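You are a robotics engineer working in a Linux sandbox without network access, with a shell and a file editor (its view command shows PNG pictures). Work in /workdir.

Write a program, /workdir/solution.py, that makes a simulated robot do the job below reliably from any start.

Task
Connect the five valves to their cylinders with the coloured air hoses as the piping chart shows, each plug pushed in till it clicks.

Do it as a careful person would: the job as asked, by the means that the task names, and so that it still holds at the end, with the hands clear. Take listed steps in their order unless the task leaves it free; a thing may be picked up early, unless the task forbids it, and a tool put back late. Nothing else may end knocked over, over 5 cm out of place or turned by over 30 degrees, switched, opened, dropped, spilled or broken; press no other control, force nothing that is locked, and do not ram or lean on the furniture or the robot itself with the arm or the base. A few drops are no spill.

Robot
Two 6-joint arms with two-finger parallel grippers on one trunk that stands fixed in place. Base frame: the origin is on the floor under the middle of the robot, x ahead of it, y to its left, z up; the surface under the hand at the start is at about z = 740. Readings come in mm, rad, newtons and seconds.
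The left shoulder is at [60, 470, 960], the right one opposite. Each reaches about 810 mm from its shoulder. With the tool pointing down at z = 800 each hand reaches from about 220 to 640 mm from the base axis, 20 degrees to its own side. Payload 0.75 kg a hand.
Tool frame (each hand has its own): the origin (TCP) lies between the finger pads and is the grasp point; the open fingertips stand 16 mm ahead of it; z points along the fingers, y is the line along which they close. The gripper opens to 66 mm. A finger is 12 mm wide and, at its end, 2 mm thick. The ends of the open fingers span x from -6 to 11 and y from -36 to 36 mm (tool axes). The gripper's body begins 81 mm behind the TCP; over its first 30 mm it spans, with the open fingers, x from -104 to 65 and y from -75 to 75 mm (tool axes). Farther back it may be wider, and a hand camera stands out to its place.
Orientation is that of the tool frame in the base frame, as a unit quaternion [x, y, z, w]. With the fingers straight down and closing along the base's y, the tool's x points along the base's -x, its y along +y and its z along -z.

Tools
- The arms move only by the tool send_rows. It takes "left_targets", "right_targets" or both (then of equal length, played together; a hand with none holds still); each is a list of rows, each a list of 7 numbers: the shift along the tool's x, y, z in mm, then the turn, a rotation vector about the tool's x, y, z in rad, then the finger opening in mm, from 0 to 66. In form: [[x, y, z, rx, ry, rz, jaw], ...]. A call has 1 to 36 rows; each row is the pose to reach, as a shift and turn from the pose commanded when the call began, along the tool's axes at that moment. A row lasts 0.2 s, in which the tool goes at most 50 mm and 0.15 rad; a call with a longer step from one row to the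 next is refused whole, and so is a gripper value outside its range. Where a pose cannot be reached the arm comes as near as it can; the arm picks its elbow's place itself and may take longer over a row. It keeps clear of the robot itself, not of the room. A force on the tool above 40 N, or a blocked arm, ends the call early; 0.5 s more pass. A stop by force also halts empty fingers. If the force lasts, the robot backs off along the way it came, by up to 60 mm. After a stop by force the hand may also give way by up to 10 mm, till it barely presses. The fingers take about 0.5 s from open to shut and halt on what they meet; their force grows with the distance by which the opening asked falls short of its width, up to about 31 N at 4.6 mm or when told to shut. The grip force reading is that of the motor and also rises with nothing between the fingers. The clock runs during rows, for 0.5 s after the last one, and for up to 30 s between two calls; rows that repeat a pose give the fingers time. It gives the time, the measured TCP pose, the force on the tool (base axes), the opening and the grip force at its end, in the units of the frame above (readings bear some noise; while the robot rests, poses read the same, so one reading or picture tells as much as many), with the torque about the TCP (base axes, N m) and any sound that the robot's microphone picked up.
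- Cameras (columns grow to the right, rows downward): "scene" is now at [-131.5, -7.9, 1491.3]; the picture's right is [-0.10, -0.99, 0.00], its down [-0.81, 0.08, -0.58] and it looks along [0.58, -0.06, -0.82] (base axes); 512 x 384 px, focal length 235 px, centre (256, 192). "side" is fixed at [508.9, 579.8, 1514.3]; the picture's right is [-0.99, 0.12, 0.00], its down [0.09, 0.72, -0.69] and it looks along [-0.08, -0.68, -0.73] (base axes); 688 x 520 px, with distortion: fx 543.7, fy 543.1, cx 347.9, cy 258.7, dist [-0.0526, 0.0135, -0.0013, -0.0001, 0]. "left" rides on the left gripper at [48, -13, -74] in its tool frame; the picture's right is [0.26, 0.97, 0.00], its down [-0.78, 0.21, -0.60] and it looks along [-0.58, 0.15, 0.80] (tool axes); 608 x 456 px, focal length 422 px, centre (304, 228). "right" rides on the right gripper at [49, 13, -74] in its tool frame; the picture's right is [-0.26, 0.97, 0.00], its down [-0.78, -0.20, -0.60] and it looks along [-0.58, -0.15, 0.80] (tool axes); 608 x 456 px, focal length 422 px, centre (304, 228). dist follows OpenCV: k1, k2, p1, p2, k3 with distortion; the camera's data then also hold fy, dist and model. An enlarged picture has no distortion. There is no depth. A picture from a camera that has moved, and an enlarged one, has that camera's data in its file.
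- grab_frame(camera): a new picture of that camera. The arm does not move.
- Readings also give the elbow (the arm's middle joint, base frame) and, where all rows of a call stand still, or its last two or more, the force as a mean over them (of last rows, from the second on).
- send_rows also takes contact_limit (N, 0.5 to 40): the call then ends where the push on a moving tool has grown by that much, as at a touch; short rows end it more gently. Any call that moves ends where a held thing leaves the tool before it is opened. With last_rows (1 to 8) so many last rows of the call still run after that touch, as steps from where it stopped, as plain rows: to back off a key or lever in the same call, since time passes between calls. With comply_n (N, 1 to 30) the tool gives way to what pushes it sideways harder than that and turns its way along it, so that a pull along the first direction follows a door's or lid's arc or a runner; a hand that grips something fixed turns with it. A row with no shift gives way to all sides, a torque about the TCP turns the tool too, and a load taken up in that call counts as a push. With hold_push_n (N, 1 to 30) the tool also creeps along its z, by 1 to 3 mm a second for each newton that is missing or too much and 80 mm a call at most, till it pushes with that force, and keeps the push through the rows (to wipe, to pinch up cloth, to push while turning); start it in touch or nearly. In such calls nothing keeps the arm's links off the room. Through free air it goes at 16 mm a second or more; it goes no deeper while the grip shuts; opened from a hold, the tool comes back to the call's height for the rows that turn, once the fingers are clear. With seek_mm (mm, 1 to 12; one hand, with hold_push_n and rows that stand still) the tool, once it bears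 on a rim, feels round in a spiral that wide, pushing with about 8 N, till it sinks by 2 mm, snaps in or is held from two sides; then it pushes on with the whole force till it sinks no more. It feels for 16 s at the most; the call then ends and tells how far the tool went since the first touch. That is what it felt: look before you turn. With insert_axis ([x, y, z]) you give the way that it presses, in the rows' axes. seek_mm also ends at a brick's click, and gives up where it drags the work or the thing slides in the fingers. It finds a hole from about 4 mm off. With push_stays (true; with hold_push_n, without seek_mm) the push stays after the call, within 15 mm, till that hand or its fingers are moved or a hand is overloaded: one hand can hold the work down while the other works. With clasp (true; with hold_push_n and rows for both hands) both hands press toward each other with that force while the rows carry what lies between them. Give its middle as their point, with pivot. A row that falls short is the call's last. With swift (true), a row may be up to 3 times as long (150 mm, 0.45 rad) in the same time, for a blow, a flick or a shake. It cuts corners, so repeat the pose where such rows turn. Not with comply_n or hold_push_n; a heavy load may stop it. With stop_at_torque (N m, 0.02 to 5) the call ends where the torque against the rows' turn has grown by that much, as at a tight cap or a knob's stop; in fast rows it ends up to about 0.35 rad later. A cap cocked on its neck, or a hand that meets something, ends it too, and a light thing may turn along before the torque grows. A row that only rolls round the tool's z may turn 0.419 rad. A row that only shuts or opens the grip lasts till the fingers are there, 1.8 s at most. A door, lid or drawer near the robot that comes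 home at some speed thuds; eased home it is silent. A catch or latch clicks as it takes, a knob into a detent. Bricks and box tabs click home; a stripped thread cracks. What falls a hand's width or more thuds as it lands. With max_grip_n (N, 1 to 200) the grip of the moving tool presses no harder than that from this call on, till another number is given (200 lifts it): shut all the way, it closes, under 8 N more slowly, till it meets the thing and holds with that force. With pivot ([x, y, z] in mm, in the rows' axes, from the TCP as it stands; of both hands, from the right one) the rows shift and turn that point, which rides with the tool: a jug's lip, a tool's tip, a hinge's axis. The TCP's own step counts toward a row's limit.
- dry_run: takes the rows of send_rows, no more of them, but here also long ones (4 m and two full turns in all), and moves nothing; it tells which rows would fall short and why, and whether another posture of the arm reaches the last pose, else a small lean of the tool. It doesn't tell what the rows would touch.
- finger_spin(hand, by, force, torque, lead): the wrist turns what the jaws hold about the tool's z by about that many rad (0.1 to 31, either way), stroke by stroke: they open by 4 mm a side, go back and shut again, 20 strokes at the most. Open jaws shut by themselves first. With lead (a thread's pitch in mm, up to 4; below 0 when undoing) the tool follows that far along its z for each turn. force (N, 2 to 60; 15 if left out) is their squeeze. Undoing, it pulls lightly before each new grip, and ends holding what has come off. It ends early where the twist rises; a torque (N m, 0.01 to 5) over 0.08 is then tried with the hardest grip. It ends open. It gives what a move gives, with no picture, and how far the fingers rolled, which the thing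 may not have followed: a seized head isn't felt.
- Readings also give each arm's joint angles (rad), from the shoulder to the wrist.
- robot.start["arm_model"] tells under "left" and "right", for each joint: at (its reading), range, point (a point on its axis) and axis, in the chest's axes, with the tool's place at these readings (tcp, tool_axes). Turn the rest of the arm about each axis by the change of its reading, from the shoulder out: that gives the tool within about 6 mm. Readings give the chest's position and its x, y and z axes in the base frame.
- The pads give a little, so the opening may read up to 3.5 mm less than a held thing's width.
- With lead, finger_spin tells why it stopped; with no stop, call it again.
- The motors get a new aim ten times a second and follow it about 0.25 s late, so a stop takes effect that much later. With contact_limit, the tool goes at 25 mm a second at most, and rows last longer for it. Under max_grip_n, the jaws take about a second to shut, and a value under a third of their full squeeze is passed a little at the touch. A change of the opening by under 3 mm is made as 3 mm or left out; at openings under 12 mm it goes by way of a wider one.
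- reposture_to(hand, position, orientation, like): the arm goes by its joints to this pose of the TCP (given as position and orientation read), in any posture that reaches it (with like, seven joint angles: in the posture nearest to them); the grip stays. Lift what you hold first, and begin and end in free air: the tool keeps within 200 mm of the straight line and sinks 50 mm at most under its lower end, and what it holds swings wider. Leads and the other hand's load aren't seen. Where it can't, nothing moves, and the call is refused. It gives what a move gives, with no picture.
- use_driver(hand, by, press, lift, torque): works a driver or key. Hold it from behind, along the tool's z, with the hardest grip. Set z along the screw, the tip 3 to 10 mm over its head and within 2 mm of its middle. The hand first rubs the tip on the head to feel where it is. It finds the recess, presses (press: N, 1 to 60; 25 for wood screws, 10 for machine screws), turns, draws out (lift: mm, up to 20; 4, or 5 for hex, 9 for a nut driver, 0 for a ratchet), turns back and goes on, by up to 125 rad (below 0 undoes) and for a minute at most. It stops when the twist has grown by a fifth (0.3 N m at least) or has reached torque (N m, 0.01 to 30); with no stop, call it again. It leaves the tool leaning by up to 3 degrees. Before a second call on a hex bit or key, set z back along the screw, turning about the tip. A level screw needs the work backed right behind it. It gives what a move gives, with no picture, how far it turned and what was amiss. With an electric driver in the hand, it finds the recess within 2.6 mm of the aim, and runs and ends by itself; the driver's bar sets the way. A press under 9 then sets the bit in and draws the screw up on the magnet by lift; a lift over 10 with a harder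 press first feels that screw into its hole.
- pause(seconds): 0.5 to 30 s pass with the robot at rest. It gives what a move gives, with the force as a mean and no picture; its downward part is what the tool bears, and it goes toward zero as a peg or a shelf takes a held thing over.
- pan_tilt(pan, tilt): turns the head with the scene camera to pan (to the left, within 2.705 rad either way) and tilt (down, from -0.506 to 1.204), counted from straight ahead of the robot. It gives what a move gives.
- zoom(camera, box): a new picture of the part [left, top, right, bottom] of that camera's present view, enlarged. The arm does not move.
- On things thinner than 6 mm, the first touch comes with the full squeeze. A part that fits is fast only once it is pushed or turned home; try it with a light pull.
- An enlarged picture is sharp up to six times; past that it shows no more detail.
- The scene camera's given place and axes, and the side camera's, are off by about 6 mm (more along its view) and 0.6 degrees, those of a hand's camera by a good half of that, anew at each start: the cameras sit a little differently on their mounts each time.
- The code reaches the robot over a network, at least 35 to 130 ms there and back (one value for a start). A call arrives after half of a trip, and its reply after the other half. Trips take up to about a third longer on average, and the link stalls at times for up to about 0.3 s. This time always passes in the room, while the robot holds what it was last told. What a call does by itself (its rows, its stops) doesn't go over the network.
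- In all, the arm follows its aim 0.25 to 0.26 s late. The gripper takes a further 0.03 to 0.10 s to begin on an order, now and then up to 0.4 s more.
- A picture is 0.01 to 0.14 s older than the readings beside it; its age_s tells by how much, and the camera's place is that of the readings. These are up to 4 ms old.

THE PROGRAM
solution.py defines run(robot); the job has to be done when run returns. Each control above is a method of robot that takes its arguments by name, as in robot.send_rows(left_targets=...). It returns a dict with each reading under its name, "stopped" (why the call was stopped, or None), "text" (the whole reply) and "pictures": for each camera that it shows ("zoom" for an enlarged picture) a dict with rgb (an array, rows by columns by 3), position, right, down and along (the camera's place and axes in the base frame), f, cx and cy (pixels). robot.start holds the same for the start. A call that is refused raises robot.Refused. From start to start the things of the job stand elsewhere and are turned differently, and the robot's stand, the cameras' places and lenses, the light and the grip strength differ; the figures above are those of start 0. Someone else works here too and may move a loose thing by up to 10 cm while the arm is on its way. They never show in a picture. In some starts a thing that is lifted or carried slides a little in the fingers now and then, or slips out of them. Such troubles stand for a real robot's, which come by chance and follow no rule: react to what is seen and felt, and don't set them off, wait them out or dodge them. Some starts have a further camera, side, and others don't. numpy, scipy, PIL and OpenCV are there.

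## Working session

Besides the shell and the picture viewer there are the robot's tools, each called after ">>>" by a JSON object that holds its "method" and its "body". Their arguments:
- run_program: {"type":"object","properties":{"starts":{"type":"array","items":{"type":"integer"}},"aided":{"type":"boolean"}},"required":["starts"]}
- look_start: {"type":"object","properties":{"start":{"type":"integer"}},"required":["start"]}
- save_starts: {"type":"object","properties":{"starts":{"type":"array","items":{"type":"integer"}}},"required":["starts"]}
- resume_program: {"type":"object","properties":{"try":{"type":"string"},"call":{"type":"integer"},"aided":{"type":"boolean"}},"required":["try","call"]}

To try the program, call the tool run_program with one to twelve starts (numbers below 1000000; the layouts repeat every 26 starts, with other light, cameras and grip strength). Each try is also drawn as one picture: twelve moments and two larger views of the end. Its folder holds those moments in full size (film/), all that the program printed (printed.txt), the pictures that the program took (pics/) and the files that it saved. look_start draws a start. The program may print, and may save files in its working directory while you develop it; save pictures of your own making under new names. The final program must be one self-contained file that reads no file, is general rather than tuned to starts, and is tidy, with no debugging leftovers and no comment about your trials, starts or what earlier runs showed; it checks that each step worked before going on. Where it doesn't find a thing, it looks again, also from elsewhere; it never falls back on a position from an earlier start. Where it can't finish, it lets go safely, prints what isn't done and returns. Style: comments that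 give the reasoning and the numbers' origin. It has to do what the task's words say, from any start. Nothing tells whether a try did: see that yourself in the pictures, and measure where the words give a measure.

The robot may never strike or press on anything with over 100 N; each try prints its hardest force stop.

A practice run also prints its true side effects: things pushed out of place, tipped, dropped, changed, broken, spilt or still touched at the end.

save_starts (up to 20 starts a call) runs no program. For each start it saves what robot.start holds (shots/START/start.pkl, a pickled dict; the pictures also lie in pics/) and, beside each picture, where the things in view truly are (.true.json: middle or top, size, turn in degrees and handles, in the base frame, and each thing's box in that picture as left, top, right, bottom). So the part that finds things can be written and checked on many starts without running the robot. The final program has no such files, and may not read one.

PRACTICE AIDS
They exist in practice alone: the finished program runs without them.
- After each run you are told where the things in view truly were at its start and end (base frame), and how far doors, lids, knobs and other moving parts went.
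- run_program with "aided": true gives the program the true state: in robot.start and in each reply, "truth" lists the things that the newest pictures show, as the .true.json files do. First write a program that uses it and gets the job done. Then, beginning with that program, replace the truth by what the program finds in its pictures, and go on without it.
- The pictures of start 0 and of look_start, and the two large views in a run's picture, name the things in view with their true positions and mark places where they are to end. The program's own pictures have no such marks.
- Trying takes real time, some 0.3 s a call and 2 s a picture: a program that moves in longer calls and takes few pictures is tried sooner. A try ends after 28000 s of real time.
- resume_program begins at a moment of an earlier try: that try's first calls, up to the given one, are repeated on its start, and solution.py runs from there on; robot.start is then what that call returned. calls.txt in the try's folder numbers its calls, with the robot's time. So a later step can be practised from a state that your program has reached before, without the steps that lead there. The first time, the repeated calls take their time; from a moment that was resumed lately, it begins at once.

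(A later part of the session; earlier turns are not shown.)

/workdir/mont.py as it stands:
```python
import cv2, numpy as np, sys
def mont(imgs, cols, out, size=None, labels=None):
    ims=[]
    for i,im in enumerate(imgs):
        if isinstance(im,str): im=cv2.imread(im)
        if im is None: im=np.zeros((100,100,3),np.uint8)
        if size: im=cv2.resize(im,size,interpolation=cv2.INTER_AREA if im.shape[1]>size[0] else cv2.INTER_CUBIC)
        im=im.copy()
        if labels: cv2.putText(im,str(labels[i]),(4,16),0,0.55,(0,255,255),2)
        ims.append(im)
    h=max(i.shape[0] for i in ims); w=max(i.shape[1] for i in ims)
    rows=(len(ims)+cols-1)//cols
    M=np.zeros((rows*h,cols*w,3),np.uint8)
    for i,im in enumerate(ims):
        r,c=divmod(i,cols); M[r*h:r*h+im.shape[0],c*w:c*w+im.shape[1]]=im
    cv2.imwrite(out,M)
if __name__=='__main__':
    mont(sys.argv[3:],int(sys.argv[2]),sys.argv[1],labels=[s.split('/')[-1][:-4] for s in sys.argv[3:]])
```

>>> {"method": "run_program", "body": {"starts": [13,14,15,16,17,18,19,20,21,22,23,24]}}

```text
start 13: the program ran to its end; ended at 904 s after 598 calls; force stops 0; side effects: none; picture: runs/028_start13/film.png
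truly, at the start (base frame, mm): red air hose middle [472.0, -160.0, 745.0]; red hose plug middle [425.0, 62.0, 748.0], turned 14.0 degrees; red hose plug middle [518.0, -382.0, 748.0], turned -171.0 degrees; blue air hose middle [288.0, 1.0, 745.0]; blue hose plug middle [296.0, 228.0, 748.0], turned -2.0 degrees; blue hose plug middle [279.0, -225.0, 748.0], turned 177.0 degrees; yellow air hose middle [469.0, -51.0, 746.0]; yellow hose plug middle [447.0, 175.0, 747.0], turned -174.0 degrees; yellow hose plug middle [482.0, -276.0, 748.0], turned -9.0 degrees; black air hose middle [333.0, -118.0, 745.0]; black hose plug middle [351.0, 108.0, 748.0], turned 175.0 degrees; black hose plug middle [315.0, -344.0, 748.0], turned 175.0 degrees; green air hose middle [401.0, -30.0, 745.0]; green hose plug middle [404.0, 196.0, 748.0], turned 179.0 degrees; green hose plug middle [398.0, -257.0, 748.0], turned 179.0 degrees
truly, at the end (base frame, mm): red air hose middle [416.0, 134.0, 762.0]; red hose plug middle [531.0, 54.0, 780.0], turned 88.0 degrees; red hose plug middle [531.0, 205.0, 780.0], turned 90.0 degrees; blue air hose middle [420.0, -89.0, 769.0]; blue hose plug middle [531.0, -195.0, 780.0], turned -87.0 degrees; blue hose plug middle [531.0, 12.0, 780.0], turned -91.0 degrees; yellow air hose middle [417.0, 57.0, 761.0]; yellow hose plug middle [531.0, -30.0, 780.0], turned 86.0 degrees; yellow hose plug middle [531.0, 135.0, 780.0], turned 91.0 degrees; black air hose middle [428.0, -195.0, 768.0]; black hose plug middle [531.0, -325.0, 780.0], turned 90.0 degrees; black hose plug middle [531.0, -72.0, 780.0], turned 93.0 degrees; green air hose middle [416.0, -182.0, 761.0]; green hose plug middle [530.0, -260.0, 780.0], turned -85.0 degrees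; green hose plug middle [531.0, -114.0, 780.0], turned -93.0 degrees; red tape gun middle [459.0, 427.0, 769.0], turned 5.0 degrees
seated 10 steps 13 cpu 69 real 1307

start 14: the program ran to its end; ended at 881 s after 578 calls; force stops 0; side effects: none; picture: runs/028_start14/film.png
truly, at the start (base frame, mm): red air hose middle [414.0, -60.0, 747.0]; red hose plug middle [413.0, 167.0, 747.0], turned 2.0 degrees; red hose plug middle [394.0, -284.0, 754.0], turned 164.0 degrees; blue air hose middle [322.0, 0.0, 745.0]; blue hose plug middle [331.0, 226.0, 748.0], turned -2.0 degrees; blue hose plug middle [312.0, -226.0, 748.0], turned 177.0 degrees; yellow air hose middle [507.0, -32.0, 745.0]; yellow hose plug middle [515.0, 195.0, 748.0], turned 178.0 degrees; yellow hose plug middle [498.0, -258.0, 748.0], turned -1.0 degrees; black air hose middle [462.0, -162.0, 748.0]; black hose plug middle [529.0, 51.0, 747.0], turned -8.0 degrees; black hose plug middle [344.0, -353.0, 749.0], turned 145.0 degrees; green air hose middle [403.0, -155.0, 745.0]; green hose plug middle [363.0, 67.0, 748.0], turned -174.0 degrees; green hose plug middle [452.0, -376.0, 748.0], turned -170.0 degrees
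truly, at the end (base frame, mm): red air hose middle [416.0, 134.0, 762.0]; red hose plug middle [531.0, 54.0, 780.0], turned 93.0 degrees; red hose plug middle [531.0, 205.0, 780.0], turned 90.0 degrees; blue air hose middle [420.0, -90.0, 768.0]; blue hose plug middle [531.0, -195.0, 780.0], turned 91.0 degrees; blue hose plug middle [531.0, 12.0, 780.0], turned 92.0 degrees; yellow air hose middle [417.0, 56.0, 761.0]; yellow hose plug middle [531.0, -30.0, 780.0], turned -86.0 degrees; yellow hose plug middle [531.0, 135.0, 780.0], turned 92.0 degrees; black air hose middle [429.0, -201.0, 762.0]; black hose plug middle [531.0, -325.0, 780.0], turned -91.0 degrees; black hose plug middle [531.0, -72.0, 780.0], turned -87.0 degrees; green air hose middle [416.0, -183.0, 764.0]; green hose plug middle [531.0, -260.0, 780.0], turned 89.0 degrees; green hose plug middle [531.0, -114.0, 780.0], turned 95.0 degrees; red tape gun middle [459.0, 427.0, 769.0], turned 5.0 degrees
seated 10 steps 13 cpu 89 real 1360

start 15: the program ran to its end; ended at 919 s after 619 calls; force stops 2, the hardest at 40 N; side effects: none; picture: runs/028_start15/film.png
truly, at the start (base frame, mm): red air hose middle [423.0, 61.0, 745.0]; red hose plug middle [409.0, 288.0, 748.0], turned 4.0 degrees; red hose plug middle [435.0, -165.0, 748.0], turned -177.0 degrees; blue air hose middle [305.0, 32.0, 745.0]; blue hose plug middle [315.0, 258.0, 748.0], turned -2.0 degrees; blue hose plug middle [295.0, -195.0, 748.0], turned 177.0 degrees; yellow air hose middle [457.0, -41.0, 744.0]; yellow hose plug middle [507.0, 177.0, 748.0], turned 159.0 degrees; yellow hose plug middle [441.0, -266.0, 748.0], turned 178.0 degrees; black air hose middle [332.0, -117.0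, 745.0]; black hose plug middle [347.0, 109.0, 748.0], turned 176.0 degrees; black hose plug middle [318.0, -343.0, 748.0], turned 176.0 degrees; green air hose middle [459.0, 87.0, 747.0]; green hose plug middle [426.0, 311.0, 747.0], turned -172.0 degrees; green hose plug middle [503.0, -136.0, 747.0], turned 13.0 degrees
truly, at the end (base frame, mm): red air hose middle [417.0, 135.0, 761.0]; red hose plug middle [531.0, 54.0, 780.0], turned -89.0 degrees; red hose plug middle [531.0, 205.0, 780.0], turned 89.0 degrees; blue air hose middle [420.0, -90.0, 768.0]; blue hose plug middle [531.0, -195.0, 780.0], turned -87.0 degrees; blue hose plug middle [531.0, 12.0, 780.0], turned -90.0 degrees; yellow air hose middle [417.0, 57.0, 763.0]; yellow hose plug middle [531.0, -30.0, 780.0], turned 87.0 degrees; yellow hose plug middle [531.0, 135.0, 780.0], turned 91.0 degrees; black air hose middle [427.0, -196.0, 768.0]; black hose plug middle [530.0, -325.0, 780.0], turned 90.0 degrees; black hose plug middle [531.0, -72.0, 780.0], turned 93.0 degrees; green air hose middle [416.0, -184.0, 761.0]; green hose plug middle [531.0, -260.0, 780.0], turned 91.0 degrees; green hose plug middle [531.0, -114.0, 780.0], turned 90.0 degrees; red tape gun middle [459.0, 427.0, 769.0], turned 5.0 degrees
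seated 10 steps 13 cpu 73 real 1295

start 16: the program ran to its end; ended at 938 s after 649 calls; force stops 0; side effects: none; picture: runs/028_start16/film.png
truly, at the start (base frame, mm): red air hose middle [454.0, -60.0, 745.0]; red hose plug middle [457.0, 166.0, 748.0], turned 179.0 degrees; red hose plug middle [452.0, -287.0, 748.0], turned 179.0 degrees; blue air hose middle [248.0, -163.0, 745.0]; blue hose plug middle [234.0, 63.0, 748.0], turned 4.0 degrees; blue hose plug middle [262.0, -389.0, 748.0], turned -177.0 degrees; yellow air hose middle [422.0, -141.0, 745.0]; yellow hose plug middle [401.0, 85.0, 748.0], turned -175.0 degrees; yellow hose plug middle [443.0, -366.0, 748.0], turned -175.0 degrees; black air hose middle [296.0, -94.0, 745.0]; black hose plug middle [290.0, 132.0, 748.0], turned -179.0 degrees; black hose plug middle [300.0, -321.0, 748.0], turned -179.0 degrees; green air hose middle [335.0, -150.0, 745.0]; green hose plug middle [328.0, 76.0, 748.0], turned -179.0 degrees; green hose plug middle [342.0, -377.0, 748.0], turned -179.0 degrees; red tape gun middle [409.0, 377.0, 769.0], turned 5.0 degrees
truly, at the end (base frame, mm): red air hose middle [367.0, 85.0, 762.0]; red hose plug middle [481.0, 4.0, 780.0], turned 90.0 degrees; red hose plug middle [481.0, 155.0, 780.0], turned 91.0 degrees; blue air hose middle [371.0, -139.0, 767.0]; blue hose plug middle [481.0, -38.0, 780.0], turned -89.0 degrees; blue hose plug middle [481.0, -245.0, 780.0], turned -92.0 degrees; yellow air hose middle [367.0, 7.0, 765.0]; yellow hose plug middle [481.0, -80.0, 780.0], turned -90.0 degrees; yellow hose plug middle [481.0, 85.0, 780.0], turned -91.0 degrees; black air hose middle [378.0, -245.0, 766.0]; black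 hose plug middle [481.0, -375.0, 780.0], turned -91.0 degrees; black hose plug middle [481.0, -122.0, 780.0], turned -91.0 degrees; green air hose middle [367.0, -231.0, 760.0]; green hose plug middle [481.0, -310.0, 780.0], turned 89.0 degrees; green hose plug middle [481.0, -164.0, 780.0], turned 98.0 degrees; red tape gun middle [409.0, 377.0, 769.0], turned 5.0 degrees
seated 10 steps 14 cpu 91 real 1367

start 17: the program ran to its end; ended at 869 s after 560 calls; force stops 0; side effects: none; picture: runs/028_start17/film.png
truly, at the start (base frame, mm): red air hose middle [408.0, -132.0, 747.0]; red hose plug middle [402.0, 95.0, 747.0], turned -174.0 degrees; red hose plug middle [394.0, -358.0, 747.0], turned -8.0 degrees; blue air hose middle [287.0, -74.0, 745.0]; blue hose plug middle [275.0, 152.0, 748.0], turned 3.0 degrees; blue hose plug middle [299.0, -301.0, 748.0], turned -177.0 degrees; yellow air hose middle [498.0, -98.0, 745.0]; yellow hose plug middle [516.0, 128.0, 747.0], turned 174.0 degrees; yellow hose plug middle [500.0, -325.0, 747.0], turned 3.0 degrees; black air hose middle [317.0, -14.0, 745.0]; black hose plug middle [306.0, 213.0, 748.0], turned -178.0 degrees; black hose plug middle [327.0, -240.0, 748.0], turned -178.0 degrees; green air hose middle [443.0, -171.0, 745.0]; green hose plug middle [383.0, 47.0, 748.0], turned -167.0 degrees; green hose plug middle [495.0, -390.0, 748.0], turned -173.0 degrees; red tape gun middle [459.0, 427.0, 769.0], turned 5.0 degrees
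truly, at the end (base frame, mm): red air hose middle [416.0, 130.0, 765.0]; red hose plug middle [531.0, 54.0, 780.0], turned 90.0 degrees; red hose plug middle [531.0, 205.0, 780.0], turned 89.0 degrees; blue air hose middle [421.0, -87.0, 770.0]; blue hose plug middle [531.0, -195.0, 780.0], turned 90.0 degrees; blue hose plug middle [531.0, 12.0, 780.0], turned -103.0 degrees; yellow air hose middle [417.0, 57.0, 762.0]; yellow hose plug middle [531.0, -30.0, 780.0], turned 90.0 degrees; yellow hose plug middle [531.0, 135.0, 780.0], turned 90.0 degrees; black air hose middle [427.0, -196.0, 769.0]; black hose plug middle [531.0, -325.0, 780.0], turned 90.0 degrees; black hose plug middle [531.0, -72.0, 780.0], turned 92.0 degrees; green air hose middle [417.0, -183.0, 761.0]; green hose plug middle [531.0, -260.0, 780.0], turned 90.0 degrees; green hose plug middle [531.0, -114.0, 780.0], turned 90.0 degrees; red tape gun middle [459.0, 427.0, 769.0], turned 5.0 degrees
seated 10 steps 12 cpu 71 real 1206

start 18: the program ran to its end; ended at 990 s after 636 calls; force stops 0; side effects: none; picture: runs/028_start18/film.png
truly, at the start (base frame, mm): red air hose middle [347.0, -173.0, 748.0]; red hose plug middle [350.0, 54.0, 748.0], turned -3.0 degrees; red hose plug middle [335.0, -399.0, 748.0], turned 177.0 degrees; blue air hose middle [249.0, -19.0, 745.0]; blue hose plug middle [234.0, 207.0, 748.0], turned 4.0 degrees; blue hose plug middle [263.0, -245.0, 748.0], turned -177.0 degrees; yellow air hose middle [420.0, -188.0, 745.0]; yellow hose plug middle [420.0, 39.0, 748.0], turned 177.0 degrees; yellow hose plug middle [412.0, -413.0, 748.0], turned 174.0 degrees; black air hose middle [372.0, -116.0, 748.0]; black hose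 plug middle [256.0, 78.0, 748.0], turned -139.0 degrees; black hose plug middle [459.0, -323.0, 748.0], turned 8.0 degrees; green air hose middle [309.0, -64.0, 745.0]; green hose plug middle [299.0, 163.0, 748.0], turned -179.0 degrees; green hose plug middle [323.0, -290.0, 748.0], turned 6.0 degrees
truly, at the end (base frame, mm): red air hose middle [367.0, 82.0, 762.0]; red hose plug middle [481.0, 4.0, 780.0], turned -89.0 degrees; red hose plug middle [481.0, 155.0, 780.0], turned -91.0 degrees; blue air hose middle [371.0, -139.0, 767.0]; blue hose plug middle [481.0, -245.0, 780.0], turned 89.0 degrees; blue hose plug middle [481.0, -38.0, 780.0], turned 90.0 degrees; yellow air hose middle [367.0, 6.0, 761.0]; yellow hose plug middle [481.0, -80.0, 780.0], turned 87.0 degrees; yellow hose plug middle [481.0, 85.0, 780.0], turned -125.0 degrees; black air hose middle [379.0, -245.0, 761.0]; black hose plug middle [481.0, -375.0, 780.0], turned -45.0 degrees; black hose plug middle [481.0, -122.0, 780.0], turned -91.0 degrees; green air hose middle [367.0, -232.0, 762.0]; green hose plug middle [481.0, -310.0, 780.0], turned -89.0 degrees; green hose plug middle [481.0, -164.0, 780.0], turned -92.0 degrees; red tape gun middle [409.0, 377.0, 769.0], turned 5.0 degrees
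seated 10 steps 13 cpu 89 real 1442

start 19: the program ran to its end; ended at 897 s after 604 calls; force stops 0; side effects: none; picture: runs/028_start19/film.png
truly, at the start (base frame, mm): red air hose middle [396.0, -140.0, 745.0]; red hose plug middle [416.0, 86.0, 747.0], turned -2.0 degrees; red hose plug middle [369.0, -365.0, 747.0], turned 175.0 degrees; blue air hose middle [293.0, -64.0, 745.0]; blue hose plug middle [278.0, 162.0, 747.0], turned 2.0 degrees; blue hose plug middle [321.0, -289.0, 747.0], turned -164.0 degrees; yellow air hose middle [507.0, 74.0, 745.0]; yellow hose plug middle [503.0, 300.0, 747.0], turned 6.0 degrees; yellow hose plug middle [487.0, -152.0, 747.0], turned 173.0 degrees; black air hose middle [317.0, -130.0, 745.0]; black hose plug middle [351.0, 93.0, 748.0], turned 160.0 degrees; black hose plug middle [278.0, -353.0, 748.0], turned 166.0 degrees; green air hose middle [354.0, 52.0, 747.0]; green hose plug middle [384.0, 274.0, 747.0], turned 0.0 degrees; green hose plug middle [261.0, -148.0, 747.0], turned 148.0 degrees; red tape gun middle [459.0, 427.0, 769.0], turned 5.0 degrees
truly, at the end (base frame, mm): red air hose middle [415.0, 131.0, 769.0]; red hose plug middle [531.0, 54.0, 780.0], turned -87.0 degrees; red hose plug middle [531.0, 205.0, 780.0], turned 157.0 degrees; blue air hose middle [421.0, -89.0, 765.0]; blue hose plug middle [531.0, -195.0, 780.0], turned -88.0 degrees; blue hose plug middle [531.0, 12.0, 780.0], turned -91.0 degrees; yellow air hose middle [418.0, 56.0, 761.0]; yellow hose plug middle [531.0, -30.0, 780.0], turned -89.0 degrees; yellow hose plug middle [531.0, 135.0, 780.0], turned -92.0 degrees; black air hose middle [427.0, -194.0, 770.0]; black hose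 plug middle [531.0, -325.0, 780.0], turned 91.0 degrees; black hose plug middle [531.0, -72.0, 780.0], turned 93.0 degrees; green air hose middle [417.0, -182.0, 761.0]; green hose plug middle [531.0, -260.0, 780.0], turned -88.0 degrees; green hose plug middle [531.0, -114.0, 780.0], turned -91.0 degrees; red tape gun middle [459.0, 427.0, 769.0], turned 5.0 degrees
seated 10 steps 13 cpu 78 real 1350

start 20: the program ran to its end; ended at 1133 s after 746 calls; force stops 3, the hardest at 44 N; side effects: none; picture: runs/028_start20/film.png
truly, at the start (base frame, mm): red air hose middle [440.0, -68.0, 747.0]; red hose plug middle [379.0, 150.0, 747.0], turned 11.0 degrees; red hose plug middle [511.0, -283.0, 747.0], turned -160.0 degrees; blue air hose middle [303.0, -41.0, 745.0]; blue hose plug middle [323.0, 185.0, 748.0], turned -5.0 degrees; blue hose plug middle [284.0, -266.0, 748.0], turned 175.0 degrees; yellow air hose middle [466.0, -48.0, 745.0]; yellow hose plug middle [467.0, 178.0, 748.0], turned -176.0 degrees; yellow hose plug middle [428.0, -269.0, 748.0], turned -15.0 degrees; black air hose middle [338.0, -133.0, 745.0]; black hose plug middle [337.0, 94.0, 748.0], turned 180.0 degrees; black hose plug middle [338.0, -359.0, 748.0], turned 180.0 degrees; green air hose middle [397.0, -153.0, 745.0]; green hose plug middle [408.0, 74.0, 748.0], turned -11.0 degrees; green hose plug middle [393.0, -379.0, 748.0], turned 180.0 degrees
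truly, at the end (base frame, mm): red air hose middle [417.0, 35.0, 761.0]; red hose plug middle [531.0, -46.0, 780.0], turned -89.0 degrees; red hose plug middle [531.0, 105.0, 780.0], turned -92.0 degrees; blue air hose middle [422.0, -188.0, 763.0]; blue hose plug middle [531.0, -295.0, 780.0], turned 86.0 degrees; blue hose plug middle [531.0, -88.0, 780.0], turned 99.0 degrees; yellow air hose middle [417.0, -44.0, 763.0]; yellow hose plug middle [531.0, -130.0, 780.0], turned -81.0 degrees; yellow hose plug middle [531.0, 35.0, 780.0], turned -95.0 degrees; black air hose middle [429.0, -290.0, 769.0]; black hose plug middle [531.0, -425.0, 780.0], turned -117.0 degrees; black hose plug middle [531.0, -172.0, 780.0], turned -97.0 degrees; green air hose middle [417.0, -282.0, 761.0]; green hose plug middle [531.0, -360.0, 780.0], turned -88.0 degrees; green hose plug middle [531.0, -214.0, 780.0], turned -93.0 degrees; brown carton back bottom flap middle [344.0, 560.0, 751.0], turned to 0.0 degrees (shut 90.0, open 0.0)
truly, parts that move: brown carton back bottom flap turns from 90 (shut) to 0 (open) degrees: 0 at the start, 0 to 0 on the way, 0 at the end; brown carton right bottom flap turns from 90 (shut) to 0 (open) degrees: -0 at the start, -0 to -0 on the way, -0 at the end
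seated 10 steps 19 cpu 119 real 1618

start 21: the program ran to its end; ended at 902 s after 617 calls; force stops 1, the hardest at 40 N; side effects: none; picture: runs/028_start21/film.png
truly, at the start (base frame, mm): red air hose middle [437.0, -147.0, 745.0]; red hose plug middle [428.0, 79.0, 748.0], turned -178.0 degrees; red hose plug middle [447.0, -373.0, 748.0], turned -178.0 degrees; blue air hose middle [283.0, 76.0, 745.0]; blue hose plug middle [276.0, 302.0, 748.0], turned 2.0 degrees; blue hose plug middle [289.0, -150.0, 748.0], turned -179.0 degrees; yellow air hose middle [477.0, -17.0, 745.0]; yellow hose plug middle [496.0, 209.0, 748.0], turned 175.0 degrees; yellow hose plug middle [459.0, -243.0, 748.0], turned 175.0 degrees; black air hose middle [348.0, -38.0, 745.0]; black hose plug middle [353.0, 189.0, 748.0], turned 178.0 degrees; black hose plug middle [343.0, -264.0, 748.0], turned 178.0 degrees; green air hose middle [405.0, -54.0, 745.0]; green hose plug middle [411.0, 173.0, 748.0], turned 178.0 degrees; green hose plug middle [399.0, -280.0, 748.0], turned 178.0 degrees
truly, at the end (base frame, mm): red air hose middle [416.0, 135.0, 764.0]; red hose plug middle [531.0, 54.0, 780.0], turned -89.0 degrees; red hose plug middle [531.0, 205.0, 780.0], turned 73.0 degrees; blue air hose middle [421.0, -88.0, 769.0]; blue hose plug middle [531.0, -195.0, 780.0], turned 91.0 degrees; blue hose plug middle [531.0, 12.0, 780.0], turned 180.0 degrees; yellow air hose middle [417.0, 56.0, 761.0]; yellow hose plug middle [531.0, -30.0, 780.0], turned 88.0 degrees; yellow hose plug middle [531.0, 135.0, 780.0], turned 92.0 degrees; black air hose middle [428.0, -195.0, 767.0]; black hose plug middle [532.0, -325.0, 780.0], turned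 -88.0 degrees; black hose plug middle [531.0, -72.0, 780.0], turned -92.0 degrees; green air hose middle [417.0, -182.0, 761.0]; green hose plug middle [531.0, -260.0, 780.0], turned -86.0 degrees; green hose plug middle [531.0, -114.0, 780.0], turned -93.0 degrees; red tape gun middle [458.0, 427.0, 769.0], turned 5.0 degrees
seated 10 steps 13 cpu 73 real 1313

start 22: the program ran to its end; ended at 1062 s after 678 calls; force stops 0; side effects: none; picture: runs/028_start22/film.png
truly, at the start (base frame, mm): red air hose middle [364.0, -206.0, 745.0]; red hose plug middle [360.0, 21.0, 748.0], turned -180.0 degrees; red hose plug middle [369.0, -432.0, 748.0], turned -180.0 degrees; blue air hose middle [267.0, -37.0, 745.0]; blue hose plug middle [279.0, 189.0, 748.0], turned -3.0 degrees; blue hose plug middle [254.0, -263.0, 748.0], turned 176.0 degrees; yellow air hose middle [414.0, -135.0, 746.0]; yellow hose plug middle [466.0, 85.0, 748.0], turned -28.0 degrees; yellow hose plug middle [383.0, -359.0, 747.0], turned 174.0 degrees; black air hose middle [284.0, -99.0, 745.0]; black hose plug middle [290.0, 127.0, 748.0], turned 178.0 degrees; black hose plug middle [277.0, -326.0, 748.0], turned 178.0 degrees; green air hose middle [428.0, 33.0, 745.0]; green hose plug middle [406.0, 258.0, 748.0], turned 7.0 degrees; green hose plug middle [449.0, -192.0, 748.0], turned 177.0 degrees
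truly, at the end (base frame, mm): red air hose middle [367.0, 84.0, 761.0]; red hose plug middle [481.0, 4.0, 780.0], turned -30.0 degrees; red hose plug middle [481.0, 155.0, 780.0], turned 91.0 degrees; blue air hose middle [371.0, -137.0, 765.0]; blue hose plug middle [481.0, -245.0, 780.0], turned 89.0 degrees; blue hose plug middle [481.0, -38.0, 780.0], turned 91.0 degrees; yellow air hose middle [367.0, 9.0, 762.0]; yellow hose plug middle [481.0, -80.0, 780.0], turned 88.0 degrees; yellow hose plug middle [481.0, 85.0, 780.0], turned -93.0 degrees; black air hose middle [379.0, -245.0, 761.0]; black hose plug middle [481.0, -375.0, 780.0], turned 88.0 degrees; black hose plug middle [481.0, -122.0, 780.0], turned 92.0 degrees; green air hose middle [365.0, -238.0, 762.0]; green hose plug middle [481.0, -310.0, 780.0], turned 90.0 degrees; green hose plug middle [481.0, -164.0, 780.0], turned 91.0 degrees; red tape gun middle [408.0, 377.0, 769.0], turned 5.0 degrees
seated 10 steps 17 cpu 115 real 1500

start 23: the program ran to its end; ended at 982 s after 645 calls; force stops 0; side effects: none; picture: runs/028_start23/film.png
truly, at the start (base frame, mm): red air hose middle [450.0, 67.0, 745.0]; red hose plug middle [488.0, 290.0, 748.0], turned 171.0 degrees; red hose plug middle [422.0, -158.0, 748.0], turned 177.0 degrees; blue air hose middle [311.0, -10.0, 745.0]; blue hose plug middle [299.0, 216.0, 748.0], turned 3.0 degrees; blue hose plug middle [323.0, -236.0, 748.0], turned -177.0 degrees; yellow air hose middle [470.0, -83.0, 746.0]; yellow hose plug middle [531.0, 130.0, 747.0], turned 154.0 degrees; yellow hose plug middle [477.0, -306.0, 747.0], turned 12.0 degrees; black air hose middle [379.0, -137.0, 745.0]; black hose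 plug middle [338.0, 86.0, 748.0], turned -170.0 degrees; black hose plug middle [420.0, -360.0, 748.0], turned -170.0 degrees; green air hose middle [462.0, 30.0, 746.0]; green hose plug middle [417.0, 252.0, 747.0], turned 6.0 degrees; green hose plug middle [503.0, -192.0, 747.0], turned -171.0 degrees; piping chart middle [798.0, -119.0, 940.0], turned -92.0 degrees
truly, at the end (base frame, mm): red air hose middle [417.0, 135.0, 761.0]; red hose plug middle [531.0, 54.0, 780.0], turned 87.0 degrees; red hose plug middle [531.0, 205.0, 780.0], turned 90.0 degrees; blue air hose middle [423.0, -86.0, 761.0]; blue hose plug middle [531.0, -195.0, 780.0], turned -88.0 degrees; blue hose plug middle [531.0, 12.0, 780.0], turned -93.0 degrees; yellow air hose middle [418.0, 46.0, 765.0]; yellow hose plug middle [531.0, -30.0, 780.0], turned -92.0 degrees; yellow hose plug middle [531.0, 135.0, 780.0], turned -90.0 degrees; black air hose middle [431.0, -193.0, 760.0]; black hose plug middle [531.0, -325.0, 780.0], turned 88.0 degrees; black hose plug middle [530.0, -72.0, 780.0], turned -89.0 degrees; green air hose middle [416.0, -183.0, 764.0]; green hose plug middle [531.0, -260.0, 780.0], turned 89.0 degrees; green hose plug middle [531.0, -114.0, 780.0], turned 90.0 degrees; red tape gun middle [459.0, 427.0, 769.0], turned 5.0 degrees
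seated 10 steps 16 cpu 132 real 1444

start 24: the program ran to its end; ended at 1048 s after 702 calls; force stops 1, the hardest at 40 N; side effects: none; picture: runs/028_start24/film.png
truly, at the start (base frame, mm): red air hose middle [447.0, -127.0, 745.0]; red hose plug middle [398.0, 94.0, 748.0], turned -166.0 degrees; red hose plug middle [479.0, -351.0, 748.0], turned 8.0 degrees; blue air hose middle [283.0, -97.0, 745.0]; blue hose plug middle [290.0, 130.0, 748.0], turned -2.0 degrees; blue hose plug middle [276.0, -323.0, 748.0], turned 178.0 degrees; yellow air hose middle [477.0, -30.0, 745.0]; yellow hose plug middle [444.0, 194.0, 748.0], turned -31.0 degrees; yellow hose plug middle [507.0, -254.0, 748.0], turned -172.0 degrees; black air hose middle [337.0, -139.0, 745.0]; black hose plug middle [341.0, 88.0, 748.0], turned 179.0 degrees; black hose plug middle [333.0, -365.0, 748.0], turned 179.0 degrees; green air hose middle [433.0, 45.0, 746.0]; green hose plug middle [478.0, 267.0, 747.0], turned -11.0 degrees; green hose plug middle [379.0, -175.0, 747.0], turned 166.0 degrees
truly, at the end (base frame, mm): red air hose middle [416.0, 134.0, 762.0]; red hose plug middle [531.0, 54.0, 780.0], turned 87.0 degrees; red hose plug middle [531.0, 205.0, 780.0], turned 90.0 degrees; blue air hose middle [420.0, -90.0, 767.0]; blue hose plug middle [531.0, -195.0, 780.0], turned -87.0 degrees; yellow air hose middle [417.0, 56.0, 761.0]; yellow hose plug middle [531.0, -30.0, 780.0], turned -90.0 degrees; yellow hose plug middle [530.0, 135.0, 780.0], turned -93.0 degrees; black air hose middle [428.0, -196.0, 768.0]; black hose plug middle [531.0, -325.0, 780.0], turned 89.0 degrees; black hose plug middle [531.0, -72.0, 780.0],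 turned 93.0 degrees; green air hose middle [417.0, -183.0, 760.0]; green hose plug middle [531.0, -260.0, 780.0], turned 88.0 degrees; green hose plug middle [531.0, -114.0, 780.0], turned 92.0 degrees; red tape gun middle [459.0, 427.0, 769.0], turned 5.0 degrees; brown carton back bottom flap middle [344.0, 660.0, 751.0], turned to 0.0 degrees (shut 90.0, open 0.0)
truly, parts that move: brown carton back bottom flap turns from 90 (shut) to 0 (open) degrees: 0 at the start, 0 to 0 on the way, 0 at the end
seated 10 steps 15 cpu 86 real 1550
```

```bash
cd /workdir && cp -r src old/src_028 && ./sum.sh runs/028_start{15,20,21,22,23,24}
```

```text
== runs/028_start15
31 R green E [-38 -105] -79 l0 r18 cr 0.00 c182 LAY [-141 -105] -79 
51 R green E [-144 -104] -82 l40 r24 cr 0.00 c47 PLUG far [-150 -424] + OK
101 R green L4 [-159 -422] -70 l40 r0 cr 0.00 c-200 PLUG x x x + OK
202 L red A [-133 316] 96 l40 r0 cr 0.00 c141 PLUG far [-130 354] + OK
250 L red L1 [-178 410] 75 l40 r24 cr 0.00 c-165 PLUG + OK
290 L yellow C [-33 207] 70 l40 r-24 cr 0.00 c154 PLUG far [-150 340] + OK
341 L yellow L2 [-178 325] 74 l40 r0 cr 0.00 c-200 PLUG + OK
380 R black D [-222 -317] -91 l40 r0 cr 0.00 c222 PLUG far [-150 -382] + OK
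429 R black LIFT [-165 -373] -68 l40 r0 cr 0.00 c-192 STOP !stopped in row 1 (right hand): the force on t
445 R black LIFT [-170 -374] -70 l20 r0 cr 0.00 c-141 STOP !stopped in row 1 (right hand): the force on t
461 R black LIFT [-170 -375] -69 l40 r0 cr 0.00 c-112 PLUG + OK
513 R blue B [-247 -165] -92 l40 r0 cr 0.00 c271 PLUG far [-150 -298] x + OK
580 R blue L3 [-226 -288] -90 l40 r0 cr 0.00 c-200 PLUG + OK
== runs/028_start20
31 R green E [-147 -249] -91 l40 r0 cr 0.00 c152 PLUG far [-150 -424] x + OK
97 R green L4 [-187 -412] -78 l40 r0 cr 0.00 c-192 PLUG + OK
137 R blue B [-256 -137] -95 l40 r0 cr 0.00 c242 PLUG far [-150 -298] x + OK
203 R blue L3 [-185 -296] -81 l40 r0 cr 0.00 c-192 PLUG x + OK
262 L red A [-158 272] 100 l20 r0 cr 0.00 c267 LAY [-193 312] 100 
284 L red A [-195 311] 103 l40 r0 cr 0.00 c122 PLUG far [-130 354] + OK
333 L red L1 [-187 403] 77 l40 r12 cr 0.00 c-188 PLUG + OK
375 R yellow L2 [-110 -137] -103 l40 r0 cr 0.59 c224 PLUG far [-125 -180] + OK
428 R yellow C [-163 -184] -75 l40 r0 cr 1.00 c-70 STOP !stopped in row 1 (right hand): the force on t STOP
444 R yellow C [-166 -182] -74 l20 r0 cr 1.00 c-35 LAY [-115 -22] -74 
465 R yellow C [-143 -80] -51 l40 r0 cr 1.00 c-70 PLUG + OK
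506 R black D [-185 -232] -85 l40 r0 cr 0.26 c247 PLUG far [-150 -382] x + OK
572 R black LIFT [-174 -374] -77 l40 r0 cr 0.00 c-176 PLUG !no clear way LAY [-172 -376] -77 
594 R black LIFT [-175 -375] -77 l20 r0 cr 0.00 c-124 LAY [-115 -335] -77 
614 R black LIFT [-115 -340] -55 l40 r0 cr 0.00 c-176 PLUG STOP !stopped in row 23 (right hand): the force on  LAY [-113 -340] -55 
639 R black LIFT [-113 -343] -33 l40 r0 cr 0.00 c-63 LAY [-167 -263] -33 
659 R black LIFT [-260 -328] -72 l40 r-12 cr 0.00 c-64 PLUG !no clear way LAY [-258 -331] -73 
683 R black LIFT [-261 -328] -70 l20 r0 back cr 0.00 c32 LAY [-167 -288] -70 
703 R black LIFT [-205 -326] -53 l40 r0 cr 0.00 c27 PLUG + OK
== runs/028_start21
31 L yellow C [-45 237] 84 l40 r-24 cr 0.00 c68 PLUG far [-150 340] + OK
82 L yellow L2 [-170 331] 75 l40 r0 cr 0.00 c-200 PLUG + OK
122 R green E [-145 -250] -92 l40 r0 cr 0.00 c139 PLUG far [-150 -424] + OK
170 R green L4 [-184 -410] -75 l40 r0 cr 0.00 c-200 PLUG x x + OK
246 L red A [-113 108] 97 l0 r0 cr 0.00 c192 LAY [-141 228] 97 
266 L red A [-144 231] 101 l40 r-12 cr 0.00 c35 PLUG far [-130 354] + OK
313 L red L1 [-192 407] 75 l40 r12 cr 1.00 c-43 PLUG + OK
354 R black D [-188 -235] -87 l40 r0 cr 0.00 c196 PLUG far [-150 -382] + OK
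403 R black LIFT [-166 -373] -73 l40 r0 cr 0.00 c-192 PLUG !the plug does not show in the fingers LAY [-164 -377] -73 
425 R black LIFT [-168 -372] -76 l20 r0 cr 0.00 c-140 STOP !stopped in row 1 (right hand): the force on t
441 R black LIFT [-169 -374] -76 l40 r0 cr 0.00 c-112 PLUG x + OK
508 R blue B [-250 -121] -88 l40 r0 cr 0.00 c290 PLUG far [-150 -298] x + OK
575 R blue L3 [-171 -293] -73 l40 r0 cr 0.00 c-200 PLUG + OK
== runs/028_start22
31 L red A [-130 100] 93 l0 r0 cr 0.00 c216 LAY [-141 260] 93 
51 L red A [-142 262] 96 l40 r0 cr 0.00 c41 PLUG far [-130 354] + OK
98 L red L1 [-147 387] 65 l40 r0 cr 1.00 c-62 LAY [-115 347] 65 
119 L red L1 [-191 393] 79 l40 r0 cr 1.00 c-77 LAY [-141 353] 79 
140 L red L1 [-208 393] 82 l40 r0 cr 1.00 c-70 PLUG x + OK
199 R black D [-210 -248] -90 l40 r0 cr 0.00 c211 PLUG far [-150 -382] + OK
249 R black LIFT [-164 -374] -70 l40 r0 cr 0.00 c-192 PLUG + OK
289 R green E [-41 -112] -86 l40 r24 cr 0.00 c232 PLUG far [-150 -424] + OK
340 R green L4 [-166 -420] -72 l40 r0 cr 0.00 c-197 PLUG x + OK
400 R yellow L2 [-125 -370] -96 l40 r0 cr 0.00 c207 PLUG far [-150 -175] + OK
449 R yellow C [-174 -170] -73 l20 r0 cr 1.00 c-74 !the fingers shut to 16 mm LAY [-173 -168] -76  <heard: thud>
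471 R yellow C [-182 -97] -93 l0 r0 BARE cr 0.00 c-71 LAY [-193 22] -93 
491 R yellow C [-224 -90] -77 l40 r-12 cr 0.80 c-84 PLUG x + OK
550 R blue B [-226 -187] -81 l40 r0 cr 0.11 c269 !something is in the way of a finger
570 R blue B [-226 -187] -81 l20 r0 cr 0.10 c183 LAY [-193 -267] -81 
590 R blue B [-194 -268] -80 l40 r0 cr 0.00 c107 PLUG far [-150 -298] + OK
637 R blue L3 [-174 -297] -77 l40 r0 cr 0.00 c-200 PLUG + OK
== runs/028_start23
31 L yellow C [-14 149] 42 l40 r-12 cr 0.00 c79 !it lies awkwardly
42 L yellow C [-14 149] 42 l40 r-18 cr 0.00 c29 !it lies awkwardly
53 L yellow C [-14 149] 42 l40 r-12 cr 0.00 c43 !it lies awkwardly
64 L yellow C [-14 149] 42 l40 r-18 cr 0.00 c156 !it lies awkwardly
75 R black D [-119 -331] -77 l40 r0 cr 0.00 c167 PLUG far [-150 -382] x x + OK
157 R black LIFT [-170 -379] -76 l40 r0 cr 0.00 c-192 PLUG + OK
198 R yellow C [-82 -15] 87 l15 r0 BARE cr 0.00 c207 !something is in the way of a finger
215 R blue B [-231 -208] -86 l40 r0 cr 0.00 c270 PLUG far [-150 -298] + OK
263 R blue L3 [-179 -296] -78 l40 r0 cr 0.00 c-200 PLUG + OK
314 L red A [-52 320] 83 l40 r-12 cr 0.00 c341 PLUG far [-130 354] + OK
361 L red L1 [-196 407] 72 l40 r12 cr 0.00 c-172 PLUG x + OK
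428 R green E [-38 -155] -77 l40 r24 cr 0.00 c309 PLUG far [-150 -424] + OK
479 R green L4 [-164 -420] -75 l40 r0 cr 0.00 c-200 PLUG + OK
519 R yellow L2 [-79 12] 64 l15 r0 BARE cr 0.00 c310 LAY [-115 92] 64 
539 L yellow C [-61 129] 15 l40 r0 cr 0.00 c211 PLUG far [-150 340] x + OK
605 L yellow L2 [-235 288] 87 l40 r0 cr 0.00 c-200 PLUG + OK
== runs/028_start24
31 R green E [-161 -143] -102 l20 r0 cr 0.00 c154 LAY [-167 -183] -102 
51 L yellow C [-99 223] 102 l0 r0 cr 0.10 c117 LAY [-141 263] 102 
71 L yellow C [-142 260] 103 l40 r0 cr 0.00 c35 PLUG far [-150 340] x x x x + OK
194 L yellow L2 [-230 317] 89 l40 r0 cr 0.00 c-200 PLUG + OK
235 L red A [-141 123] 108 l0 r0 cr 0.00 c172 LAY [-193 243] 108 
256 R green E [-158 -185] -112 l40 r0 cr 0.00 c116 PLUG far [-150 -424] + OK
305 R green L4 [-183 -420] -78 l40 r0 cr 0.00 c-199 PLUG + OK
346 L red A [-193 243] 114 l40 r0 cr 0.00 c35 PLUG far [-130 354] + OK
394 L red L1 [-179 406] 72 l40 r12 cr 1.00 c-47 PLUG x + OK
453 R black D [-204 -336] -90 l40 r0 cr 0.00 c206 STOP !stopped in row 1 (right hand): the force on t
469 R black D [-204 -336] -89 l20 r0 cr 0.00 c135 LAY [-141 -336] -89 
489 R black D [-142 -337] -97 l40 r0 cr 0.00 c48 PLUG far [-150 -382] + OK
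538 R black LIFT [-176 -373] -72 l40 r0 cr 0.00 c-192 PLUG x + OK
596 R blue B [-267 -294] -90 l40 r0 cr 0.00 c287 PLUG far [-150 -298] x + OK
662 R blue L3 [-173 -297] -77 l40 r0 cr 0.00 c-200 PLUG + OK
```

View /workdir/runs/028_start24/film.png

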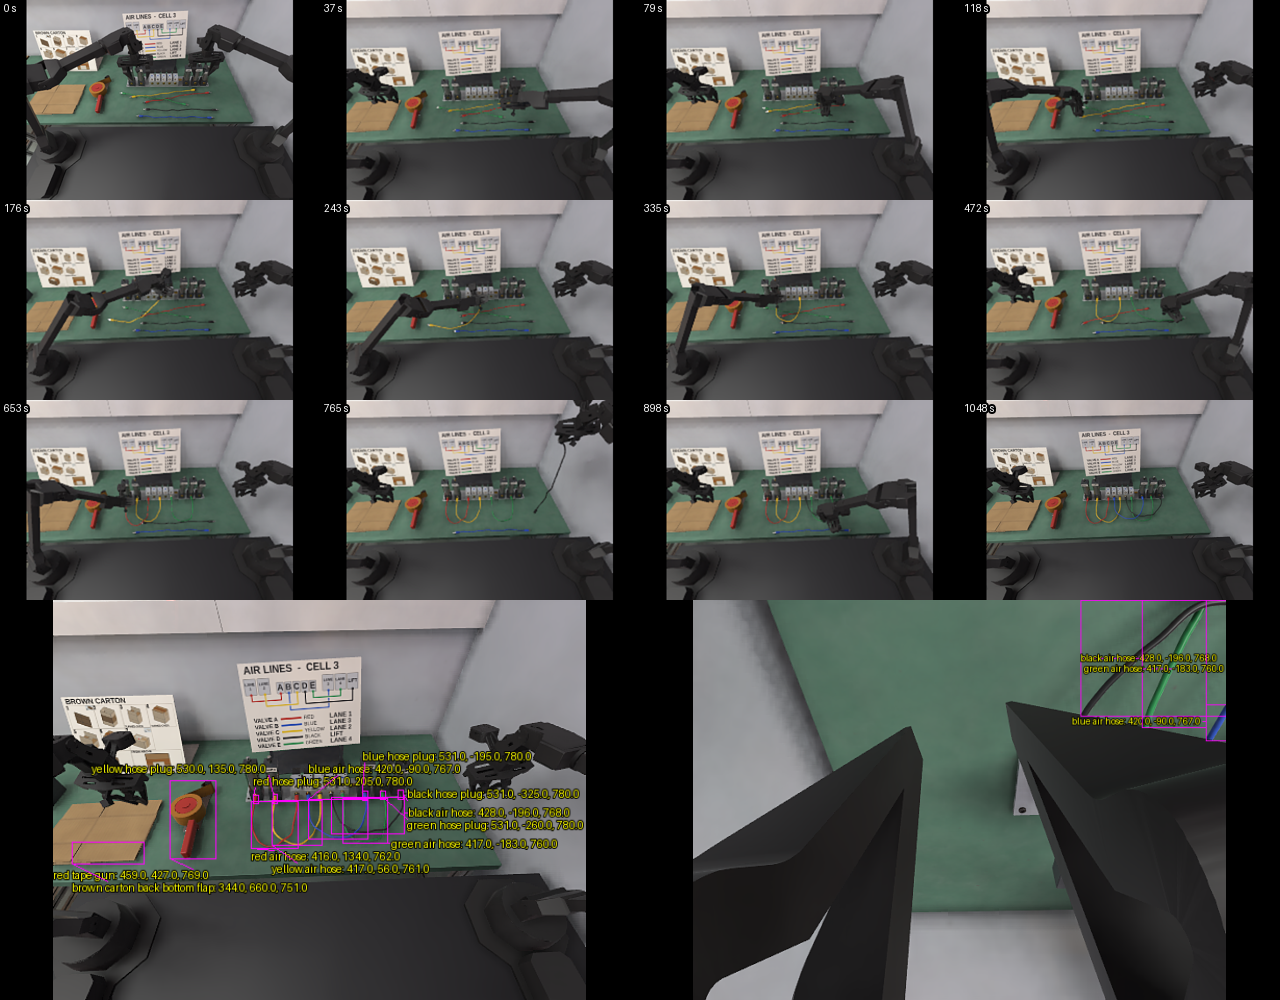

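```bash
cd /workdir && awk -F'[][ ]' '$2>=429 && $2<=470' runs/028_start15/dev.txt | cut -c1-260; echo; awk -F'[][ ]' '$2>=453 && $2<=470' runs/028_start24/dev.txt | cut -c1-260; sed -n '436,446p' runs/028_start15/calls.txt | cut -c1-250; python3 mont.py v/a.png 1 $(ls runs/028_start24/d*_survey.jpg | tail -1)
```

```text
[429 651s] TAKE right black LIFT [-165.9 -373.4  -31.3] yaw -68 pitch 0.0 lean 40 roll 0   crowd 0.00 cost -192
[431 658s]     search share 0.85 x [ 3.9 -0.8 -4.4] [-27.8  -2.4  -2.5]
[431 658s]  spot [-165.2 -377.4  -35.7] yaw -71 pitch 2.4 moved [ 0.7 -3.9 -4.4]
[433 660s]     search share 0.72 x [-2.1  0.1  1.9] [-27.7   0.4   0.3]
[433 660s]  spot [-165.8 -375.3  -33.9] yaw -71 pitch 2.0 moved [-0.6  2.1  1.8]
[438 666s] STOPPED stopped in row 1 (right hand): the force on the tool passed its limit at 40 N (the readings are from after the stop); the commanded pose is now the measured one
[438 666s] PRINT Setback with the black hose for LIFT: stopped in row 1 (right hand): the force on the tool passed its limit at 40 N (the readings are from after the stop); the commanded pose is now the measured one
[445 675s] TAKE right black LIFT [-170.4 -374.7  -31.3] yaw -70 pitch 0.0 lean 20 roll 0   crowd 0.00 cost -141
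[447 682s]     search share 0.85 x [ 1.8 -0.7 -3.9] [-25.6  -3.   -4.3]
[447 682s]  spot [-170.4 -376.7  -35.2] yaw -74 pitch 3.0 moved [-0.  -2.  -3.9]
[449 684s]     search share 0.82 x [-1.5 -0.1  1.5] [-28.1   0.6   0.6]
[449 684s]  spot [-170.9 -375.2  -33.7] yaw -73 pitch 2.5 moved [-0.5  1.4  1.5]
[454 690s] STOPPED stopped in row 1 (right hand): the force on the tool passed its limit at 40 N (the readings are from after the stop); the commanded pose is now the measured one
[454 690s] PRINT Setback with the black hose for LIFT: stopped in row 1 (right hand): the force on the tool passed its limit at 40 N (the readings are from after the stop); the commanded pose is now the measured one
[461 699s] TAKE right black LIFT [-170.1 -375.5  -31.3] yaw -69 pitch 0.0 lean 40 roll 0   crowd 0.00 cost -112
[463 705s]     search share 0.81 x [ 1.4 -0.4 -3.2] [-27.3  -1.9  -4.6]
[463 705s]  spot [-170.  -376.9  -34.5] yaw -74 pitch 1.9 moved [ 0.1 -1.4 -3.2]
[465 708s]     search share 0.83 x [-1.3 -0.5  1. ] [-27.5   0.4   0.4]
[465 708s]  spot [-170.8 -375.8  -33.6] yaw -73 pitch 1.6 moved [-0.8  1.1  1. ]

[453 679s] TAKE right black VALVE D [-204.  -336.   -31.3] yaw -90 pitch 0.0 lean 40 roll 0   crowd 0.00 cost 206
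[455 686s]     search share 0.82 x [ 2.1  1.4 -1.5] [-22.2  -1.9  -0.5]
[455 686s]  spot [-202.6 -338.1  -32.8] yaw -90 pitch 1.9 moved [ 1.4 -2.1 -1.5]
[457 689s]     search share 0.93 x [-0.8 -0.2  0.4] [-22.8   0.2   0.2]
[457 689s]  spot [-202.7 -337.3  -32.3] yaw -90 pitch 1.7 moved [-0.2  0.8  0.4]
[462 694s] STOPPED stopped in row 1 (right hand): the force on the tool passed its limit at 40 N (the readings are from after the stop); the commanded pose is now the measured one
[462 694s] PRINT Setback with the black hose for VALVE D: stopped in row 1 (right hand): the force on the tool passed its limit at 40 N (the readings are from after the stop); the commanded pose is now the measured one
[469 704s] TAKE right black VALVE D [-204.2 -336.4  -31.3] yaw -89 pitch 0.0 lean 20 roll 0   crowd 0.00 cost 135
436 663.8 s send_rows
437 664.8 s send_rows
438 665.7 s send_rows
439 667.1 s send_rows
440 668.6 s send_rows
441 670.0 s send_rows
442 675.1 s send_rows
443 675.1 s zoom
444 675.3 s zoom
445 675.4 s zoom
446 681.9 s send_rows
```

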